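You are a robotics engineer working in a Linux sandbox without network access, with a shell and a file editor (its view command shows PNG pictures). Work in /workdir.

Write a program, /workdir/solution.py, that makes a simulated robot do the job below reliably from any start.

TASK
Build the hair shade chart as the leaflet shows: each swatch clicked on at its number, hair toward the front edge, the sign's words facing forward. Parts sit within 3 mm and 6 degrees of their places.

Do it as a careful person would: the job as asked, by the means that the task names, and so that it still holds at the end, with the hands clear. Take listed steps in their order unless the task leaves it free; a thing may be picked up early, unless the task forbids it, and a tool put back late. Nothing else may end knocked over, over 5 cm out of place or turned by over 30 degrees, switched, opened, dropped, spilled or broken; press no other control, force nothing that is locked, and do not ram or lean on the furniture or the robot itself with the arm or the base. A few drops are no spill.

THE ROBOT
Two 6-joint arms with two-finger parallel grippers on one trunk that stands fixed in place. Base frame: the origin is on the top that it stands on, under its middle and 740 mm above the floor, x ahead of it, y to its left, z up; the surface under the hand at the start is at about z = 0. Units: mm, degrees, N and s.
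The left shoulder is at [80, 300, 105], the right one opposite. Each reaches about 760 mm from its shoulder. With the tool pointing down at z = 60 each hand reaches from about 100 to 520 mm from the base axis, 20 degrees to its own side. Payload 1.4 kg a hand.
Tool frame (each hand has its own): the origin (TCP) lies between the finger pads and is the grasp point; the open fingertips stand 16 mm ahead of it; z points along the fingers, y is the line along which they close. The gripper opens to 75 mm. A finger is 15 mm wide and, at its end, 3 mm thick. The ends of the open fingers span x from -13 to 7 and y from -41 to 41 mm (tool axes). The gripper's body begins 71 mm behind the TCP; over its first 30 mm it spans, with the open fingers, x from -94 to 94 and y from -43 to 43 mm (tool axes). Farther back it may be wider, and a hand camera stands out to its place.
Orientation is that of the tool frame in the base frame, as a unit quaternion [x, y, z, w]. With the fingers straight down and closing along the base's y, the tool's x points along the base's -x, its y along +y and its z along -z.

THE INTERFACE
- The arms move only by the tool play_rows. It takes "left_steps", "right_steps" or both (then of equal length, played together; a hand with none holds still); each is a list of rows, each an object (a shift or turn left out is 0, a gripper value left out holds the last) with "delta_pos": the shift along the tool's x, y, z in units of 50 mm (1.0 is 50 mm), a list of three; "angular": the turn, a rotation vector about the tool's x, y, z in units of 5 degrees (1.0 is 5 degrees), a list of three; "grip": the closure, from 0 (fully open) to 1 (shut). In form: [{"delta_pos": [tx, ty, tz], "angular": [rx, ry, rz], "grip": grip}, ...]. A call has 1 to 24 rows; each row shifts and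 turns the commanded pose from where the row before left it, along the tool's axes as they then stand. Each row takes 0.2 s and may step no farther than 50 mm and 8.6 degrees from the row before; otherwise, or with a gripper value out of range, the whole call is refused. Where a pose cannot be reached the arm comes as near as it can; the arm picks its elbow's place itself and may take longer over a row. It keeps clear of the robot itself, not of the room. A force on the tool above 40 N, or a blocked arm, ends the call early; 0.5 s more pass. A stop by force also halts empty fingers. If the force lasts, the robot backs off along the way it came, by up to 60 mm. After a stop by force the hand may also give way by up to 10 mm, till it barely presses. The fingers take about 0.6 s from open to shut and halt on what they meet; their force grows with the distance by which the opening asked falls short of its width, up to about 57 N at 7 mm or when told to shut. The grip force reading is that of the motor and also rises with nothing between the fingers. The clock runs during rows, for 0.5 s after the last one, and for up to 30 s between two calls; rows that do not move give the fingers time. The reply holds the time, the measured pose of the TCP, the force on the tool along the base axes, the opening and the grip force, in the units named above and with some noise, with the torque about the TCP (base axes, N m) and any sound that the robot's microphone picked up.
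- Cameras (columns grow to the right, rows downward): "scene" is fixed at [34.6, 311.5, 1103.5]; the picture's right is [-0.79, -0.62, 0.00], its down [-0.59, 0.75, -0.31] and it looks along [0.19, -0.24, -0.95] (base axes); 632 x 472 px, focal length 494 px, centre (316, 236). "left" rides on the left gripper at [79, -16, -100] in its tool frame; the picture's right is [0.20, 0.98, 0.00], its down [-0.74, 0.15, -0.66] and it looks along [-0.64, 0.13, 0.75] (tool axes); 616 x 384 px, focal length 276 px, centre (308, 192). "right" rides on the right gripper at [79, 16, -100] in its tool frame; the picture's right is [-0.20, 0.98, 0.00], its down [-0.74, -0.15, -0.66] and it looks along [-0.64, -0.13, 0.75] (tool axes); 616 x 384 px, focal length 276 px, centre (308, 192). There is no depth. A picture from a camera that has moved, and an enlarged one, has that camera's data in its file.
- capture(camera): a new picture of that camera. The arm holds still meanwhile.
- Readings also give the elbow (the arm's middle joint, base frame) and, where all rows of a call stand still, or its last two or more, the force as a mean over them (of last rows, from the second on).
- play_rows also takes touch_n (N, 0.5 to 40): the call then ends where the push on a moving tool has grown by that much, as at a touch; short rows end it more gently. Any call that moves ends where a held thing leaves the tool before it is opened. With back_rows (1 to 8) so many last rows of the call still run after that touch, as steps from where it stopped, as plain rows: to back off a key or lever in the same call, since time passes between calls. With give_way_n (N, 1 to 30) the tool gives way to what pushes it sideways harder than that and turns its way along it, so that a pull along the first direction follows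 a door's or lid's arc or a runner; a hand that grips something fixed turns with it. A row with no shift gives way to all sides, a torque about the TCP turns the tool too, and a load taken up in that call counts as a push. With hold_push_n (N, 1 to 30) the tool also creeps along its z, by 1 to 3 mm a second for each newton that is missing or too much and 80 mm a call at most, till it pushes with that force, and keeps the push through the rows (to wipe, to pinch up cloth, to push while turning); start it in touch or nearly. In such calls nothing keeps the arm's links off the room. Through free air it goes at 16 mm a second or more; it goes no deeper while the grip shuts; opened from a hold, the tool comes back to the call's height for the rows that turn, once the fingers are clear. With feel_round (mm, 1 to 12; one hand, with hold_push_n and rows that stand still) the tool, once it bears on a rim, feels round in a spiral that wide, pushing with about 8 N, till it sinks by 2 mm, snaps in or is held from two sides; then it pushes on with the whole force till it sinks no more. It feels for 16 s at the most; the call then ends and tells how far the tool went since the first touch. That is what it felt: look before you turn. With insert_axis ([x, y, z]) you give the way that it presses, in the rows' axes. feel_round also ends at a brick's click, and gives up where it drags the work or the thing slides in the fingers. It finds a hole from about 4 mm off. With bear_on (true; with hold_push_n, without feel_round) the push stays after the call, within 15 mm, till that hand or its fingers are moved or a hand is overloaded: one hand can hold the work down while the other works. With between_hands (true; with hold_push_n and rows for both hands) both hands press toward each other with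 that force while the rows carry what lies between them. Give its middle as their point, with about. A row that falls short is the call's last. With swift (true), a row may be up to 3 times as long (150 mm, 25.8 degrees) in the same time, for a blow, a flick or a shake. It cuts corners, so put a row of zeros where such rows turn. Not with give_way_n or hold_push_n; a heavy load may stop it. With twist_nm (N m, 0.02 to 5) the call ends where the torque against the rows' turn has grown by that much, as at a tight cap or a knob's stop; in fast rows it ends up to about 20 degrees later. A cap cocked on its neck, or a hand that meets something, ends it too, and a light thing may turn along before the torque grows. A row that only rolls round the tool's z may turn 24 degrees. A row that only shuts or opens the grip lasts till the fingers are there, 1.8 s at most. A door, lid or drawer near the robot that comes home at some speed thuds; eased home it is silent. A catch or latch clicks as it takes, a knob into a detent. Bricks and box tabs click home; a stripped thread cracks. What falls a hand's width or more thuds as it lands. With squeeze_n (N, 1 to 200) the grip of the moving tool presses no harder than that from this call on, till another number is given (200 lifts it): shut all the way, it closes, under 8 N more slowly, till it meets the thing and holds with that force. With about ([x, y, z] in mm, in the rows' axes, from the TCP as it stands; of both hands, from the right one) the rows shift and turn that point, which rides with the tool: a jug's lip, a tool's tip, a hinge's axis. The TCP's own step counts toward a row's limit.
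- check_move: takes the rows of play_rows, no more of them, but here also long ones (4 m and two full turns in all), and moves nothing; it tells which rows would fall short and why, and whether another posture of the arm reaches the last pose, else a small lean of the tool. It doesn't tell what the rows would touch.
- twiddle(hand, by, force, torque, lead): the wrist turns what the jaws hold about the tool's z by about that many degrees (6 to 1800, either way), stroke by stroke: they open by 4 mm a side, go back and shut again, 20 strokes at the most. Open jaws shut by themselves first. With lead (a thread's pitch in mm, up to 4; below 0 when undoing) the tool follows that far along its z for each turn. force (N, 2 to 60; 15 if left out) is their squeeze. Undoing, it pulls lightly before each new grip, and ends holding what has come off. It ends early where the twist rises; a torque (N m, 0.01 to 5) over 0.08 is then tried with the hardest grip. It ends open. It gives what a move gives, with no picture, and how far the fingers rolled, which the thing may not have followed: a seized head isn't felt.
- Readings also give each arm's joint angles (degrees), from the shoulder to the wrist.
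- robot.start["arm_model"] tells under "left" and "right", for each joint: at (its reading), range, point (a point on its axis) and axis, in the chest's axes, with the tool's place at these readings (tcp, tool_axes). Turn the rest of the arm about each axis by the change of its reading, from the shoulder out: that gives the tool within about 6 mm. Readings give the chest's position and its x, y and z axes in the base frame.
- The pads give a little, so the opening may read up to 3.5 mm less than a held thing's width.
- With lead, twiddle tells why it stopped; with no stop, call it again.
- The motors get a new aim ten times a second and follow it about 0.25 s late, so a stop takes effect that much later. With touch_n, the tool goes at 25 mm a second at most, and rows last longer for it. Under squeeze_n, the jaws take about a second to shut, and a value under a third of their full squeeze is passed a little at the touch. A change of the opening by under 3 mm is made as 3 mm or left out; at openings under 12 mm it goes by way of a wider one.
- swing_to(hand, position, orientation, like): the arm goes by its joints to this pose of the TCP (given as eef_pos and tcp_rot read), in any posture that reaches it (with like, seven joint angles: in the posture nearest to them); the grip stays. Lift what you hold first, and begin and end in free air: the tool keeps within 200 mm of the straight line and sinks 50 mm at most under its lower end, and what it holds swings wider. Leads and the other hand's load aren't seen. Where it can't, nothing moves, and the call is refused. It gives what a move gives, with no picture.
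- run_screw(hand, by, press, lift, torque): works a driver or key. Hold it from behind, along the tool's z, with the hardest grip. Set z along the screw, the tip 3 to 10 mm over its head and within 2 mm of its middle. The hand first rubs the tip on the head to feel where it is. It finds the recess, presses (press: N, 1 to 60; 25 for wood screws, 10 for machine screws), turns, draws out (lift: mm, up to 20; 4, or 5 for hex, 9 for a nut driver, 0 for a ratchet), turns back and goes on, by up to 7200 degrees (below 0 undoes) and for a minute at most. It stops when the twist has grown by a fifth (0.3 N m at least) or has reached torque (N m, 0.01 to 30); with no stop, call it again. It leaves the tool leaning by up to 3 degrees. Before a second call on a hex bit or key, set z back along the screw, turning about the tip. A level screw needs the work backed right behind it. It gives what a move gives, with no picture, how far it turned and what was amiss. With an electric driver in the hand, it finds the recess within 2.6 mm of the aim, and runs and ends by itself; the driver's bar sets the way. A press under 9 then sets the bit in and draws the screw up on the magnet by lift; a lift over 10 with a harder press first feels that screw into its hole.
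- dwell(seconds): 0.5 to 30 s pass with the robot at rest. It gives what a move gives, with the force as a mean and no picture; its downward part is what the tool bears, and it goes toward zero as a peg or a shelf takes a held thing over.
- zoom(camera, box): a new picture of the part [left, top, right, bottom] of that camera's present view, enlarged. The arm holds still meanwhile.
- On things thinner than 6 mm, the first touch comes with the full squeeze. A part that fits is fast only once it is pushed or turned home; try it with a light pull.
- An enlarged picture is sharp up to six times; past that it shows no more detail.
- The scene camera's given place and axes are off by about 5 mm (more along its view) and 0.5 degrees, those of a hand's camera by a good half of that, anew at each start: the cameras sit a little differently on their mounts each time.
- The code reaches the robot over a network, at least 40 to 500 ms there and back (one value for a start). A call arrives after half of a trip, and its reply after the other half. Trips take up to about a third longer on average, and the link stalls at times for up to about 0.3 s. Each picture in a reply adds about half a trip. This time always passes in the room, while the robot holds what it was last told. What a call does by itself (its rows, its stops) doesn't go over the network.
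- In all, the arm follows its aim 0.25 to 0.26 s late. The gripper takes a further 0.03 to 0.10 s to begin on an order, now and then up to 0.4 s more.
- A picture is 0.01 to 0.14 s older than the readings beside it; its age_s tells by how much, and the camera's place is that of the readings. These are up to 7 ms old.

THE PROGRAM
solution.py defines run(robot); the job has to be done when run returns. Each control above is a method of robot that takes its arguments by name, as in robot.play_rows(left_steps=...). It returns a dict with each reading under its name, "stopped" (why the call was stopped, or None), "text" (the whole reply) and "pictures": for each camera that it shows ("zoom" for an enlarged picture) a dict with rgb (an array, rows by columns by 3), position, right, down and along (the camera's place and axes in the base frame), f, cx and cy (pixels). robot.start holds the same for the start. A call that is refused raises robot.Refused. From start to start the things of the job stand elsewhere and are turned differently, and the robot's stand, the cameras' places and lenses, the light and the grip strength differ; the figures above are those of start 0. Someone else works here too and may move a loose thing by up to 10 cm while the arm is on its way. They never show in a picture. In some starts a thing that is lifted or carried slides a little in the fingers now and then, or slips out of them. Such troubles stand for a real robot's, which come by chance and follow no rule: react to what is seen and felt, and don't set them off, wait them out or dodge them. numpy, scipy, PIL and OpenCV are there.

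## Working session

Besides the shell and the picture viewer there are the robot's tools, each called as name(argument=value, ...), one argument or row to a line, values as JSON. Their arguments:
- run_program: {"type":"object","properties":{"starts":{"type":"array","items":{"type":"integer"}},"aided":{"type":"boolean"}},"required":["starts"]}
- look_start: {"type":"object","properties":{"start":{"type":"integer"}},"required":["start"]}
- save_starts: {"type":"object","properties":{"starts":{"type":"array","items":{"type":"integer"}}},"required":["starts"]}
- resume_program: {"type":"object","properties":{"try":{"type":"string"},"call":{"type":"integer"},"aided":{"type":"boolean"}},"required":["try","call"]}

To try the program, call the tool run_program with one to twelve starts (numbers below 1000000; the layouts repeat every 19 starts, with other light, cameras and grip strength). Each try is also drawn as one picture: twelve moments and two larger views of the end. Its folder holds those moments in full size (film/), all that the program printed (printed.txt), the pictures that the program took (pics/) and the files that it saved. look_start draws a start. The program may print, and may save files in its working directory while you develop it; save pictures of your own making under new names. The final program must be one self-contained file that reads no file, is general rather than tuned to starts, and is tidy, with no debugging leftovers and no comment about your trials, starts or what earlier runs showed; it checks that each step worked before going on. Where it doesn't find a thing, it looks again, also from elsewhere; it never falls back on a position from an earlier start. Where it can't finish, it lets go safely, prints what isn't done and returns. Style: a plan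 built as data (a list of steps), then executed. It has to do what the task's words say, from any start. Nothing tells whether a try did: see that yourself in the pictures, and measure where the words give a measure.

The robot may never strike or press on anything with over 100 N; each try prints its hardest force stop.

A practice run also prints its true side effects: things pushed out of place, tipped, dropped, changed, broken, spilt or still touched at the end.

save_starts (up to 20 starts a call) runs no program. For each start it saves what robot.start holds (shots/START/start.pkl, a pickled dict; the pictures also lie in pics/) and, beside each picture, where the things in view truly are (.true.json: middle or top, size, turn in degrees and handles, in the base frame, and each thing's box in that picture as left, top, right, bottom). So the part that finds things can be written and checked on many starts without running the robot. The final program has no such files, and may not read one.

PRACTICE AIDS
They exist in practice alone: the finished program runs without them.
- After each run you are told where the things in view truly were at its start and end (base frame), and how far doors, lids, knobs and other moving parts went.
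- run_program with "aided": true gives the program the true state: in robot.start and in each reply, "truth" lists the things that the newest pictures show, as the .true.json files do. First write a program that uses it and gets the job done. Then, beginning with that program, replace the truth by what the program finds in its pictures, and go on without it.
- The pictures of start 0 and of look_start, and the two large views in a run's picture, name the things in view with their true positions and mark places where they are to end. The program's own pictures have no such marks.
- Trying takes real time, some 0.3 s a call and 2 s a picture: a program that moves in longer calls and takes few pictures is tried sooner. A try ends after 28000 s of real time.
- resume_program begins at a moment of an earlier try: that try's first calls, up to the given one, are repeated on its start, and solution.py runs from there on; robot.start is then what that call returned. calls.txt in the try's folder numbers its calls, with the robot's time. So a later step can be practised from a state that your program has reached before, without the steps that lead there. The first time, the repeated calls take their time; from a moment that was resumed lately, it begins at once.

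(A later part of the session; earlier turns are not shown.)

```bash
cd /workdir && cat src/g_plan.py
```

```text
# ---------------------------------------------------------------- what is where, and how to move it

ROBOT = Shape([], soft=[block(0, 0, 116, 116, 0, 70), block(0, 0, 80, 80, 0, 1000)]
              + [block(60, y, *size) for y in (-300, 300) for size in ((86, 44, 0, 150), (66, 66, 0, 150), (44, 86, 0, 150), (80, 210, 0, 20))])
HOLDER = Shape([], soft=[block(0, y, 30, 16, 0, 14) for y in (-70, 70)])
GRIPPER = Shape([], soft=[(-32, 8, -25, 25, -11, 16), (-62, 13, -37, 37, -40, -11), (-94, 16, -45, 45, -71, -40),
                          (-96, 110, -60, 60, -260, -71)])


class World:
    def __init__(self, parts):
        self.base, self.leaflet, self.trays = Base("base"), Leaflet("leaflet"), [Tray("left tray"), Tray("right tray")]
        self.fixtures, self.holder = [*self.trays, self.leaflet], []
        self.parts, self.things = parts, [self.base, *self.fixtures, *parts]

    def shapes(self, things=None, without=None):
        return [(t.shape, t.T) for t in (self.things if things is None else things) if t.T is not None and t is not without]

    def loose(self):
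        return [part for part in self.parts if not part.seated]

    def doubtful(self):
        return [thing for thing in self.fixtures + self.loose() if thing.evidence < 0]

    def chart(self):
        return [self.base] + [part for part in self.parts if part.seated]

    def landmarks(self):
        return self.chart() + [thing for thing in self.fixtures + self.loose() if thing.evidence >= UNCONFIRMED]

    def untangle(self):
        """Of two parts that seem to take up the same room, dismisses the less certain."""
        for weak, strong in itertools.combinations(sorted(self.loose(), key=lambda part: part.evidence), 2):
            if len(self.shapes([weak, strong])) == 2 and max(weak.share_within(strong), strong.share_within(weak)) > 0.15:
                weak.dismiss()

    def floor(self):
        return Relief(self.shapes(self.trays + self.chart()) + self.holder * bool(self.parts[-1].blunders))

    def relief(self, *without):
        return Relief(self.shapes([thing for thing in self.things if thing not in without]) + [(ROBOT, np.eye(4))] + self.holder)

    def seat(self, thing):
        return self.base.T @ thing.seat

    def in_place(self, thing):
        return thing.T is not None and (np.abs(to_twist(inv(self.seat(thing)) @ thing.T)) < (5.5, 5.5, 4, 7, 7, 7)).all()

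    def way_in(self, thing):
        """The poses that a part passes on its way to its seat, from where it first hovers."""
        poses = self.base.T @ np.concatenate([[thing.entry.start]] + [way for way, *_ in thing.entry.legs])
        return [shift(-1 - thing.entry.in_front, 0, 10) @ poses[0], *poses]


class Grips:
    """Ways to hold a thing: the tool's poses in its frame, the widths between the fingers and what each costs."""

    def __init__(self, thing, skew):
        rows, askew = [], turned_about(PINCH, Rx(skew)) @ shift(z=-0.16 * abs(skew))
        for (point, axis, width, cost), sign, angle in itertools.product(thing.pinches, (1, -1), np.arange(0, 360, thing.grip_step)):
            y = sign * np.eye(3)[axis]
            z = rotv(y * np.radians(angle)) @ np.eye(3)[axis - 1]
            R = np.c_[np.cross(y, z), y, z]
            rows.append((pose(R, point - R @ PINCH) @ askew, width, cost + (skew / 9) ** 2))
        self.poses, self.widths, self.costs = map(np.array, zip(*rows))

    def rate(self, arm, T, others, relief):
        """What it costs an arm to hold the thing at a pose, and to reach some others, in each way; infinite where it can't."""
        cost = np.full(len(self.poses), np.inf)
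        tools = T @ self.poses
        ok = np.flatnonzero((tools[:, 2, 2] < -0.3) & (np.abs(tools[:, 2, 1]) < 0.6))
        near = np.clip(arm.chain.ik(pose(Ry(-15) @ DOWN, T[:3, 3])), *arm.chain.limits.T)
        q = arm.correction.readings(np.array([T, *others])[:, None] @ self.poses[ok], near)
        room, bend = arm.chain.room(q).min(0), q[..., 2].min(0) + arm.chain.kink
        strain = 0.08 * np.maximum(0, 8 - room) + np.maximum(0, 3 - bend / 12) ** 2
        ok, q, strain = ok[room > 2], q[0, room > 2], strain[room > 2]
        if not len(ok):
            return cost
        tools = tools[ok]
        fingers = finger_points(2) + np.multiply.outer(self.widths[ok] / 2, np.sign(finger_points(2)) * (0, 1, 0))
        fingers[:, 1::2, 1] += 3.5 * np.sign(fingers[:, 1::2, 1])
        fingers, body = app(tools, fingers), app(tools, BODY)
        tight, close, wide = (relief.clearance(fingers, margin) for margin in (1, 4, 10))
        shanks = fingers[:, finger_points(2)[:, 2] < -15]
        brushing = sum(fee * (relief.clearance(shanks, margin) < 3) for margin, fee in ((4, 2), (9, 1.4)))
        barely, above = (relief.clearance(body, margin) for margin in (1, 10))
        lever = norm((arm.chain.joints(q)[:, 2] - app(tools, PINCH[None])[:, 0])[:, :2])
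        level_gaze = np.maximum(0, (tools @ arm.mount)[:, 2, 2] + 0.35)
        value = (self.costs[ok] + 1.5 * level_gaze + strain + (lever / 190) ** 2 + 0.02 * np.maximum(0, q[:, 0] - 70)
                 + 0.25 * (close < 0) + 0.1 * (wide < 0) + brushing + 0.02 * np.clip(20 - above, 0, 20) + 4 * (above < 7))
        cost[ok] = np.where((tight > 0) & (barely > 4), value, np.inf)
        return cost


# Taking a thing with one arm and grip, and setting it down at a target, which is its seat if the move is final.
# If the target is in the air, the other hand then takes over with a move of its own.
Move = collections.namedtuple("Move", "cost thing arm grip width target final then", defaults=[None])


class Handling:
    """What it costs to take a thing, and to hold it elsewhere, with each arm and grip."""

    def __init__(self, world, arms, thing, ignoring=()):
        self.arms, self.thing, self.relief = arms, thing, world.relief(thing, *ignoring)
        self.skewed, self.seat = [Grips(thing, skew) for skew in thing.skews], world.seat(thing)
        corners = app(thing.T, thing.shape.corners)
        unsunk = shift(z=max(0, self.relief.under(corners).min() - corners[:, 2].min())) @ thing.T
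        takings = np.array([self.rate(unsunk, skew=k) for k in range(len(self.skewed))])
        self.taking, self.best_skew = takings.min(0), takings.argmin(0)
        self.seating = self.rate(self.seat, world.way_in(thing))
        self.hindrance = min(self.taking.min(), 10) + min(self.seating.min(), 10)
        for blunder in thing.blunders:
            alike = (self.skewed[0].poses[:, :3, :3] * blunder.grip[:3, :3]).sum((1, 2)) > 2.95
            self.taking += np.concatenate([(arm is blunder.arm) * (0.2 + 0.5 * alike) for arm in arms])

    def rate(self, T, others=None, skew=0):
        return np.concatenate([self.skewed[skew].rate(arm, T, others or [shift(z=self.thing.rise) @ T], self.relief) for arm in self.arms])

    def resting(self, places):
        return np.array([self.rate(T) for T in places]).reshape(len(places), len(self.taking))

    def cheapest(self, targets, costs):
        """The best move, if there is any, to one of some targets, given what each arm and grip cost from there on."""
        costs = self.taking + costs
        if not np.isfinite(costs).any():
            return None
        row, column = np.unravel_index(costs.argmin(), costs.shape)
        grips = self.skewed[self.best_skew[column]]
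        hand, k = divmod(column, len(grips.poses))
        return Move(costs.min(), self.thing, self.arms[hand], grips.poses[k], grips.widths[k], targets[row], targets[row] is self.seat)


def headroom(thing, T, tool):
    """How far a tool at a thing must rise for its fingers to pass over it."""
    return max(HOVER, app(T, thing.shape.corners)[:, 2].max() - app(tool, PINCH)[2] + 16)


def resting_places(thing, rests, relief, middle):
    """Free, level poses, well within the table's ends, at which a thing can be set down to be taken anew, with their costs."""
    spots = grid(np.arange(110, 520, 12), np.arange(-520, 620, 12))
    level = relief.under(spots)
    anchors = np.r_[grid([130, 330], [-440, -170, 330, 480]), [(140, -40), (140, 70), (230, -140), (330, -300), thing.T[:2, 3]]]
    places, fees = [], []
    for stance, yaw in itertools.product(rests, range(0, 360, 20)):
        T = pose(Rz(yaw) @ stance)
        T[:3, 3] = -np.r_[app(T, thing.middle)[:2], app(T, thing.shape.corners)[:, 2].min()]
        size = thing.shape.hi - thing.shape.lo
        foot = app(T, grid(*(np.linspace(lo, lo + s, int(s / 16) + 2) for lo, s in zip(thing.shape.lo, size))))
        foot = spots[:, None] + foot[foot[:, 2] < 0.1, :2]
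        free = ((relief.under(foot) == level[:, None]) & (relief.under(foot, 10) == level[:, None])).all(1) & (level < 8)
        free &= (np.abs(foot[..., 1] - middle[1]) < 510).all(1)
        roomy = (relief.under(foot, 18) == level[:, None]).all(1)
        if free.any():
            for k in np.unique((norm(spots - anchors[:, None]) + 1e6 * ~free + 40 * ~roomy).argmin(1)):
                places.append(shift(*spots[k], level[k]) @ T)
                fees.append(thing.rest_fee + 0.1 * ~roomy[k] + 0.1 * (level[k] == 0) + norm(spots[k] - thing.T[:2, 3]) / 3000)
    return places, np.reshape(fees, (-1, 1))


def passing_move(ways):
    """A move that holds a thing out for the other hand, which comes from the side and takes it as its seat asks."""
    grips, moves = ways.skewed[0], []
    for (taker, seating), rank in itertools.product(zip(ways.arms, np.split(ways.seating, 2)), range(0, 32, 4)):
        k, side = seating.argsort()[rank], taker.chain.side
        then = Move(seating[k], ways.thing, taker, grips.poses[k], grips.widths[k], ways.seat, True)
        tools = [pose(Rz(side * yaw) @ Ry(pitch) @ Rz(roll), (300, side * y, 150))
                 for y, yaw, pitch, roll in itertools.product((0, 60), (45, 65, 85), (110, 125), (90, -90))]
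        places = [tool @ inv(then.grip) for tool in tools if taker.chain.room(taker.angles(tool @ shift(z=-STAND_OFF))) > 6]
        apart = np.array([GRIPPER.distance(P).min() for P in app(inv(then.grip) @ grips.poses, np.vstack([finger_points(75), BODY]))])
        crowding = np.concatenate([np.where((apart > 18) & (arm is not taker), 20 / np.maximum(apart, 1), np.inf) for arm in ways.arms])
        move = ways.cheapest(places, ways.resting(places) + crowding + then.cost)
        moves += [move._replace(then=then)] if move else []
    return min(moves, key=lambda move: move.cost, default=None)


def onward_move(world, arms, thing):
    """The first move of the cheapest way to a thing's seat, by way of resting places if need be."""
    ways = Handling(world, arms, thing)
    best = ways.cheapest([ways.seat], ways.seating[None])
    for rests, patience in (thing.rests[:1], 0.2), (thing.rests, 1.8):
        if best and best.cost < ways.taking.min() + thing.rest_fee + patience:
            break
        places, fees = resting_places(thing, rests, ways.relief, world.base.T[:3, 3])
        there, from_grip = ways.resting(places), ways.seating
        for _ in range(4):
            from_place = fees + (there + from_grip).min(1, keepdims=True)
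            from_grip = np.minimum(from_grip, (there + from_place).min(0, initial=np.inf))
        best = ways.cheapest([ways.seat, *places], np.vstack([ways.seating, there + from_place]))
    return best or passing_move(ways)


def clearing_move(world, arms, thing):
    """If loose parts are much in a thing's way, a move that sets aside the one that is most to blame."""
    def spot(part):
        return app(part.T, part.middle)

    def hindrance(ignoring):
        return Handling(world, arms, thing, ignoring).hindrance

    loose = [part for part in world.loose() if part.T is not None]
    near = [part for part in loose if part.small and part is not thing and not world.in_place(part)
            and norm(spot(part) - [spot(thing), world.seat(thing)[:3, 3]]).min() < 140]
    if not near or hindrance([]) < hindrance(near) + 1.3:
        return None
    for part in sorted(near, key=lambda part: hindrance([part]) - hindrance([other for other in near if other is not part]))[:2]:
        ways = Handling(world, arms, part)
        places, fees = resting_places(part, part.rests, ways.relief, world.base.T[:3, 3])
        others = np.array([spot(other) for other in loose + [thing] * 2 if other is not part])
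        crowding = [[2 * np.maximum(0, 1 - norm(others - app(T, part.middle)) / 150).sum()] for T in places]
        move = ways.cheapest(places, ways.resting(places) + fees + np.reshape(crowding, fees.shape))
        if move and ways.taking.min() < hindrance([]) - hindrance(near) + 0.5:
            return move
    return None


def route(arm, goal, relief, width):
    """Joint angles to pass through, so that the hand and its load stay above everything on the way."""
    points = np.vstack([finger_points(arm.width), finger_points(width), BODY])
    if arm.held:
        points = np.vstack([points] + [app(arm.hold, coat(box, 0, 14)[:, :3]) for box in arm.held.shape.boxes])
    ends, (stand, offsets, rest) = np.array([arm.aim - arm.droop, goal]), arm.correction.errors(goal)

    def lack(start, end, margin, wanted):
        poses = stand @ arm.chain.fk(np.linspace(start, end, 40) + offsets) @ rest
        return max(0, (wanted - relief.clearance(app(poses, points), margin)).max())

    def raised(height, ahead=0):
        upright = arm.chain.ik(shift(ahead, 0, height) @ arm.chain.fk(ends))
        return np.where(arm.chain.room(upright)[:, None] > 2, upright, ends - height / 7 * np.eye(6)[1])

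    options = [ends, *map(raised, (15, 30, 50, 75, 110)), raised(50, ahead=45)]
    options += [ends + tuck * (REST - ends) * (0, 1, 1, 1, 1, 0) - rise * np.eye(6)[1] for tuck in (0.4, 1) for rise in (5, 15, 25)]
    arch = 13 * np.minimum(1, 0.3 + 3 * np.sin(np.linspace(0, np.pi, 40)))
    faults = [lack(ends[0], up, 5, 0) + lack(up, over, 10, arch) + lack(over, goal, 5, 0) for up, over in options]
    best = np.argmin(faults + 0.3 * np.arange(len(options)))
    if best > 5 or faults[best] > 2: note("   ROUTE", arm.held and arm.held.name, best, np.array(faults), arm.chain.fk(ends)[:, :3, 3].ravel())  #D
    return [*options[best], goal]
```

```bash
cd /workdir && cat src/i_job.py
```

```text
# ---------------------------------------------------------------- the job

LOOKOUTS = np.array([(50, 25, 75, 70, 100, -50), (45, 5, 100, 62, 90, 30), (30, -10, 75, 80, 90, 90),
                     (0, -25, 90, 80, 90, 90), (-15, 5, 60, 80, 90, 90)], float)
PRESS_FORCES, SETBACK_EFFORT = (24, 33), 3


class Builder:
    def __init__(self, robot, parts):
        self.link, self.world = Link(robot), World(parts)
        self.arms = [Arm(self.link, hand) for hand in ("left", "right")]
        self.eyes = Eyes(self.link, self.arms, self.world)
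        self.stale = self.upset = False

    # Moving about

    def sweep(self, arm, goal, width=None):
        """Moves an arm to some joint angles, over whatever is in the way."""
        arm.anchor()
        arm.fix = np.eye(4)
        corners = route(arm, goal, self.world.relief(arm.held), width or arm.width)
        arm.play([*arm.paced(corners, 0.7 if arm.held else 1), goal], width)

    def clear_away(self, but=None):
        for arm in self.arms:
            if arm is not but and arm.q[0] > REST[0] + 5:
                self.sweep(arm, REST)

    def travel(self, arm, T, width=None):
        self.clear_away(but=arm)
        arm.fix = np.eye(4)
        self.sweep(arm, arm.angles(T), width)

    # Looking

    def survey(self):
        """Swings both arms out of the scene camera's sight and finds everything."""
        aside = np.r_[-90, REST[1:]]
        for arm in self.arms:
            self.sweep(arm, aside)
            arm.play(arm.paced([self.eyes.hideout(arm)], 1))
        try:
            self.eyes.survey()
        finally:
            for arm in self.arms:
                arm.play(arm.paced([aside, REST], 1))
                arm.anchored = None
        self.stale = False

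    def look_around(self, wanted):
        """Looks from the hands, from one lookout after the other, for as long as more is wanted."""
        for arm, q in itertools.product(reversed(self.arms), LOOKOUTS):
            if wanted():
                self.clear_away(but=arm)
                self.sweep(arm, q, 75)
                view = self.eyes.look(arm)
                snap("cal", view, self.world.shapes())  #D
                if view.placed:
                    self.eyes.review(view)
                if view.placed and self.world.doubtful() and view.T[2, 3] > 300:
                    self.eyes.find_doubtful(arm.view(zoom=1.875), around(view.T[:3, 3], 340))

    def get_ready(self):
        """Finds everything. Looking from all lookouts also teaches where the hands truly are."""
        self.survey()
        self.look_around(lambda: True)
        self.look_around(self.world.doubtful)
        for arm in self.arms:
            arm.heed_stops()
        sign = self.world.parts[-1]
        if sign.T is not None:
            self.world.holder = [(HOLDER, shift(z=-sign.T[2, 3]) @ sign.T)]

    def sight(self, arm, held_up=False):
        """Where the held part is over the chart, by a fresh picture."""
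        view = self.eyes.look(arm, at_chart=True)
        if not view.placed:
            raise Setback("the chart is not where it was")
        self.eyes.in_hand(view, arm, held_up)

    # Handling a part

    def approach(self, thing, move):
        """Hovers over a thing and tells whether it lies as the move expects."""
        expected, tool = thing.T, thing.T @ move.grip
        self.travel(move.arm, shift(z=headroom(thing, thing.T, tool)) @ tool, max(move.width + 13, 45))
        self.eyes.examine(self.eyes.look(move.arm), thing)
        return max(gap(expected, thing.T)) < 8

    def close_on(self, thing, move):
        """Shuts the fingers on a thing, which comes square between them."""
        arm = move.arm
        arm.grip(0)
        note("  width", arm.width)  #D
        if not max(move.width - 5.5, 1.5) < arm.width < move.width + 2:
            raise Setback("the fingers missed it")
        hold, pinch, axis = inv(arm.tool) @ thing.T, app(move.grip, PINCH), np.abs(move.grip[:3, 1]).argmax()
        squared = rotv(np.cross(hold[:3, axis] * np.sign(hold[1, axis]), (0, 1, 0))) @ hold[:3, :3]
        arm.hold = arm.first_hold = pose(squared, app(hold, pinch) * (1, 0, 1) - squared @ pinch)
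        arm.held, arm.taken_at = thing, thing.refuge(move.width)
        thing.clicked = False
        spy(arm, "grip")  #D

    def pick(self, thing, move):
        """Takes a thing and lifts it. For the edges of a flat one, the fingertips go right down."""
        arm, T, relief = move.arm, thing.T @ move.grip, self.world.relief(thing)
        T[2, 3] += max(0, 3.2 - relief.clearance(app(T, finger_points(move.width + 2)), 0))
        arm.settle(shift(z=headroom(thing, thing.T, T) - 10) @ T, T, width=move.width + 13)
        if gap(arm.tool, T)[0] > 2:
            arm.settle(T)
        if move.width == EDGE_TO_EDGE:
            arm.play(arm.shaken(arm.angles(shift(z=-5.5) @ T))[2:])
        self.close_on(thing, move)
        lifted = shift(z=np.clip(8 - relief.clearance(app(thing.T, thing.shape.corners), 0), thing.lift, 65)) @ arm.tool
        arm.play(arm.straight([lifted, shift(-thing.berth * move.final) @ lifted], 0.25))

    def let_go(self, arm, rest=None):
        """Opens the fingers with the arm relaxed, and lifts them clear. The part comes to lie as high and level as its rest."""
        thing, rise = arm.held, HOVER
        if thing:
            thing.T, arm.held = arm.tool @ arm.hold, None
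            if rest is not None:
                thing.T = pose(rest[:3, :3], np.r_[thing.T[:2, 3], rest[2, 3]])
            rise = headroom(thing, thing.T, arm.tool)
        arm.play([arm.q] * 3, min(arm.width + 13, 75))
        arm.glide(shift(z=rise) @ arm.tool)

    def put_down(self, thing, move):
        arm = move.arm
        self.travel(arm, shift(z=20) @ move.target @ inv(arm.hold))
        self.eyes.in_hand(self.eyes.look(arm), arm)
        arm.play(arm.straight([shift(z=z) @ move.target @ inv(arm.hold) for z in (12, -2)], 0.2))
        self.let_go(arm, move.target)

    def pass_on(self, thing, move):
        """Holds a thing out for the other hand, which takes it on to its seat. Whichever hand ends up empty draws back."""
        giver, taker, grip = move.arm, move.then.arm, move.then.grip
        self.travel(giver, move.target @ inv(giver.hold))
        self.eyes.in_hand(self.eyes.look(giver), giver)
        thing.T = giver.tool @ giver.hold
        self.sweep(taker, taker.angles(thing.T @ grip @ shift(z=-STAND_OFF)), 35)
        try:
            for z in (-35, 0):
                self.eyes.examine(self.eyes.look(taker), thing)
                taker.settle(thing.T @ grip @ shift(z=z - 25), thing.T @ grip @ shift(z=z))
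            self.close_on(thing, move.then)
            giver.held = None
        finally:
            empty, width = (taker, 35) if giver.held else (giver, 75)
            empty.anchor()
            empty.play([empty.q] * 3, width)
            empty.glide(empty.tool @ shift(z=-45))
        self.insert(thing, move.then)

    def aim(self, arm, entry, start):
        """Brings the held part to the start of its way in."""
        lifted, tool = shift(z=max(0, -arm.misses(entry.probes, start)[:, 2].min())) @ arm.tool, start @ inv(arm.hold)
        arm.settle(lifted, shift(-entry.in_front) @ tool, tool)
        self.sight(arm, held_up=arm.misses(entry.probes, start)[:, 2].min() > 4)
        for _ in range(4):
            miss, tool = arm.misses(entry.probes, start), start @ inv(arm.hold)
            note("  aim", miss)  #D
            if miss[:, 2].min() > 4:
                arm.glide(shift(-entry.in_front, 0, 3) @ arm.tool)
                arm.glide(shift(-entry.in_front) @ tool)
            elif (np.abs(miss[:, :2]) < entry.within).all():
                break
            arm.settle(tool)

    def lead(self, arm, entry, way, leeway, height):
        """Leads the held part through some poses, and tells whether it ends near enough to its seat."""
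        way = way @ inv(arm.hold)
        arm.play([*arm.straight(way, entry.speed), *arm.shaken(arm.angles(way[-1]))[2:]])
        miss = arm.misses(entry.probes, self.world.seat(arm.held))
        note("  DOWN", miss, arm.reading("wrist_force"))  #D
        return np.abs(miss[:, :2]).max() < leeway and miss[:, 2].max() < height

    def enter(self, arm, entry):
        """Leads the held part along its way in, again and again till it has gone in."""
        for nudge in entry.nudges:
            base = self.world.base.T @ shift(*nudge)
            self.aim(arm, entry, base @ entry.start)
            if all(self.lead(arm, entry, base @ way, *bounds) for way, *bounds in entry.legs):
                return
        raise Setback("it does not go in")

    def insert(self, thing, move):
        arm = move.arm
        self.travel(arm, self.world.way_in(thing)[0] @ inv(arm.hold))
        self.sight(arm)
        self.enter(arm, thing.entry)
        self.let_go(arm)
        thing.T = move.target
        self.eyes.examine(self.eyes.look(arm, at_chart=True), thing)
        note("  RESULT", thing.name, to_twist(inv(move.target) @ thing.T))  #D

    def press_home(self, thing, move):
        """Presses on a swatch's clip with the shut fingertips till it is heard to click."""
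        arm, R = move.arm, (self.world.seat(thing) @ move.grip)[:3, :3]
        tip, top = np.array([1 - np.clip(30 * R[2, 0], -3, 3), 0, 16]), app(self.world.seat(thing), (0, 0, thing.shape.hi[2]))
        above, touching, clear = (pose(R, top + (0, 0, z) - R @ tip) for z in (5, -2.5, 18))
        for force in PRESS_FORCES:
            arm.settle(above, width=0)
            pressing = arm.angles(touching) + np.outer([0.15, 0.4, 0.7, 0.92, 1, 1, 0.7, 0.35, 0.1], arm.push(np.array([0, 0, -force]), top))
            arm.play([*arm.straight([touching], 0.1), *pressing, *map(arm.angles, (touching, above, clear))])
            note("  pressed", force, thing.clicked)  #D
            if thing.clicked:
                return

    def take_back(self, arm):
        """Returns what a hand still holds to where it was taken. Tried for a second time, it leaves that undone."""
        thing, origin, arm.taken_at = arm.held, arm.taken_at, None
        arm.grip(0)
        if arm.width < 1.5:
            arm.held = None
            thing.lose()
        elif origin is not None:
            arm.glide(shift(z=max(0, 95 - app(arm.tool @ arm.hold, thing.shape.corners)[:, 2].min())) @ arm.tool)
            self.travel(arm, shift(z=HOVER) @ origin @ inv(arm.hold))
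            self.eyes.look(arm)
            arm.glide(origin @ inv(arm.hold), 0.15)
            self.let_go(arm, origin)

    def recover(self):
        """After a setback, brings both hands into free air and empty."""
        for arm in self.arms if self.upset else ():
            arm.anchor()
            if arm.held:
                self.take_back(arm)
            if arm.held or self.world.relief().clearance(app(arm.tool, finger_points(arm.width)), 10) < 5:
                self.let_go(arm)
        self.upset = False

    def take_stock(self):
        self.recover()
        if self.stale:
            self.survey()

    # Following the plan

    def choose_move(self, thing):
        checkpoint(self, thing.name)  #D
        if thing.T is None or thing.blunders:
            self.look_around(lambda: thing.evidence < 0)
        if thing.T is None:
            raise Setback("it is not to be seen")
        move = clearing_move(self.world, self.arms, thing) or onward_move(self.world, self.arms, thing)
        if move is None:
            raise Setback("no hand can take it")
        note(" move", move.arm.hand, round(move.cost, 2), move.final, "ASIDE " + move.thing.name if move.thing is not thing else "", move.target[:3, 3], round(yaw_of(move.target)), round(tilt_of(move.target)), "grip", move.grip[:3, 2], app(move.grip, PINCH))  #D
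        return move

    def make(self, thing, move):
        if not self.world.in_place(thing) or thing.stuck and not thing.clicked:
            self.pick(thing, move)
            (self.insert if move.final else self.pass_on if move.then else self.put_down)(thing, move)
        if self.world.in_place(thing):
            if thing.clicks and not thing.clicked:
                self.press_home(thing, move)
            thing.T, thing.stuck = self.world.seat(thing), thing.clicks and not thing.clicked
            thing.seated = not thing.stuck

    def advance(self, thing):
        """Takes a part one move nearer to its seat.

        Till it is through, the move counts as one that went wrong. So does one that is called off after much effort.
        """
        move = self.choose_move(thing)
        self.link.work = move.thing
        move.thing.blunders.append(move)
        if self.approach(move.thing, move):
            self.make(move.thing, move)
        elif thing.effort > SETBACK_EFFORT:
            return
        move.thing.blunders.pop()

    def attempt(self, action, *arguments):
        try:
            action(*arguments)
            return True
        except Setback as trouble:
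            print("Setback:", trouble)
            note("SETBACK", trouble)  #D
            self.upset = self.stale = True
            return False

    def carry_out(self, plan, patience):
        """Always works on the plan's first part that isn't in its seat. After each step or setback, everything is looked over."""
        while any(self.attempt(self.take_stock) for _ in range(3)):
            due = [(step, part) for step in plan for part in step.parts
                   if not part.seated and part.effort < patience and all(need.seated for need in step.needs)]
            if not due:
                return
            step, part = due[0]
            part.effort += 1 if self.attempt(self.advance, part) else SETBACK_EFFORT
            self.stale |= all(part.seated for part in step.parts)

    def finish(self):
        """Leaves both hands empty and clear."""
        for action in (self.recover, self.recover, self.clear_away):
            self.attempt(action)


Step = collections.namedtuple("Step", "parts needs")


def make_plan():
    """The leaflet's steps in their order: the parts to fit, and those that must be in place for it."""
    strips, posts = {row: Strip(row) for row in CHART}, [Post("left post", 1), Post("right post", -1)]
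    return [Step(list(strips.values()), needs=[]),
            *(Step([Swatch(row, column) for column in range(len(COLUMNS))], needs=[strips[row]]) for row in CHART),
            Step(posts, needs=[]),
            Step([Sign("sign")], needs=posts)]


def run(robot):
    plan = make_plan()
    builder = Builder(robot, [part for step in plan for part in step.parts])
    builder.plan = plan  #D
    if any(builder.attempt(builder.get_ready) for _ in range(2)):
        for patience in (13, 28):
            builder.carry_out(plan, patience)
    builder.finish()
    undone = [part.name for part in builder.world.loose()]
    print("Not done: " + ", ".join(undone) if undone else "The shade chart is built.")
    checkpoint(builder, "end")  #D
```

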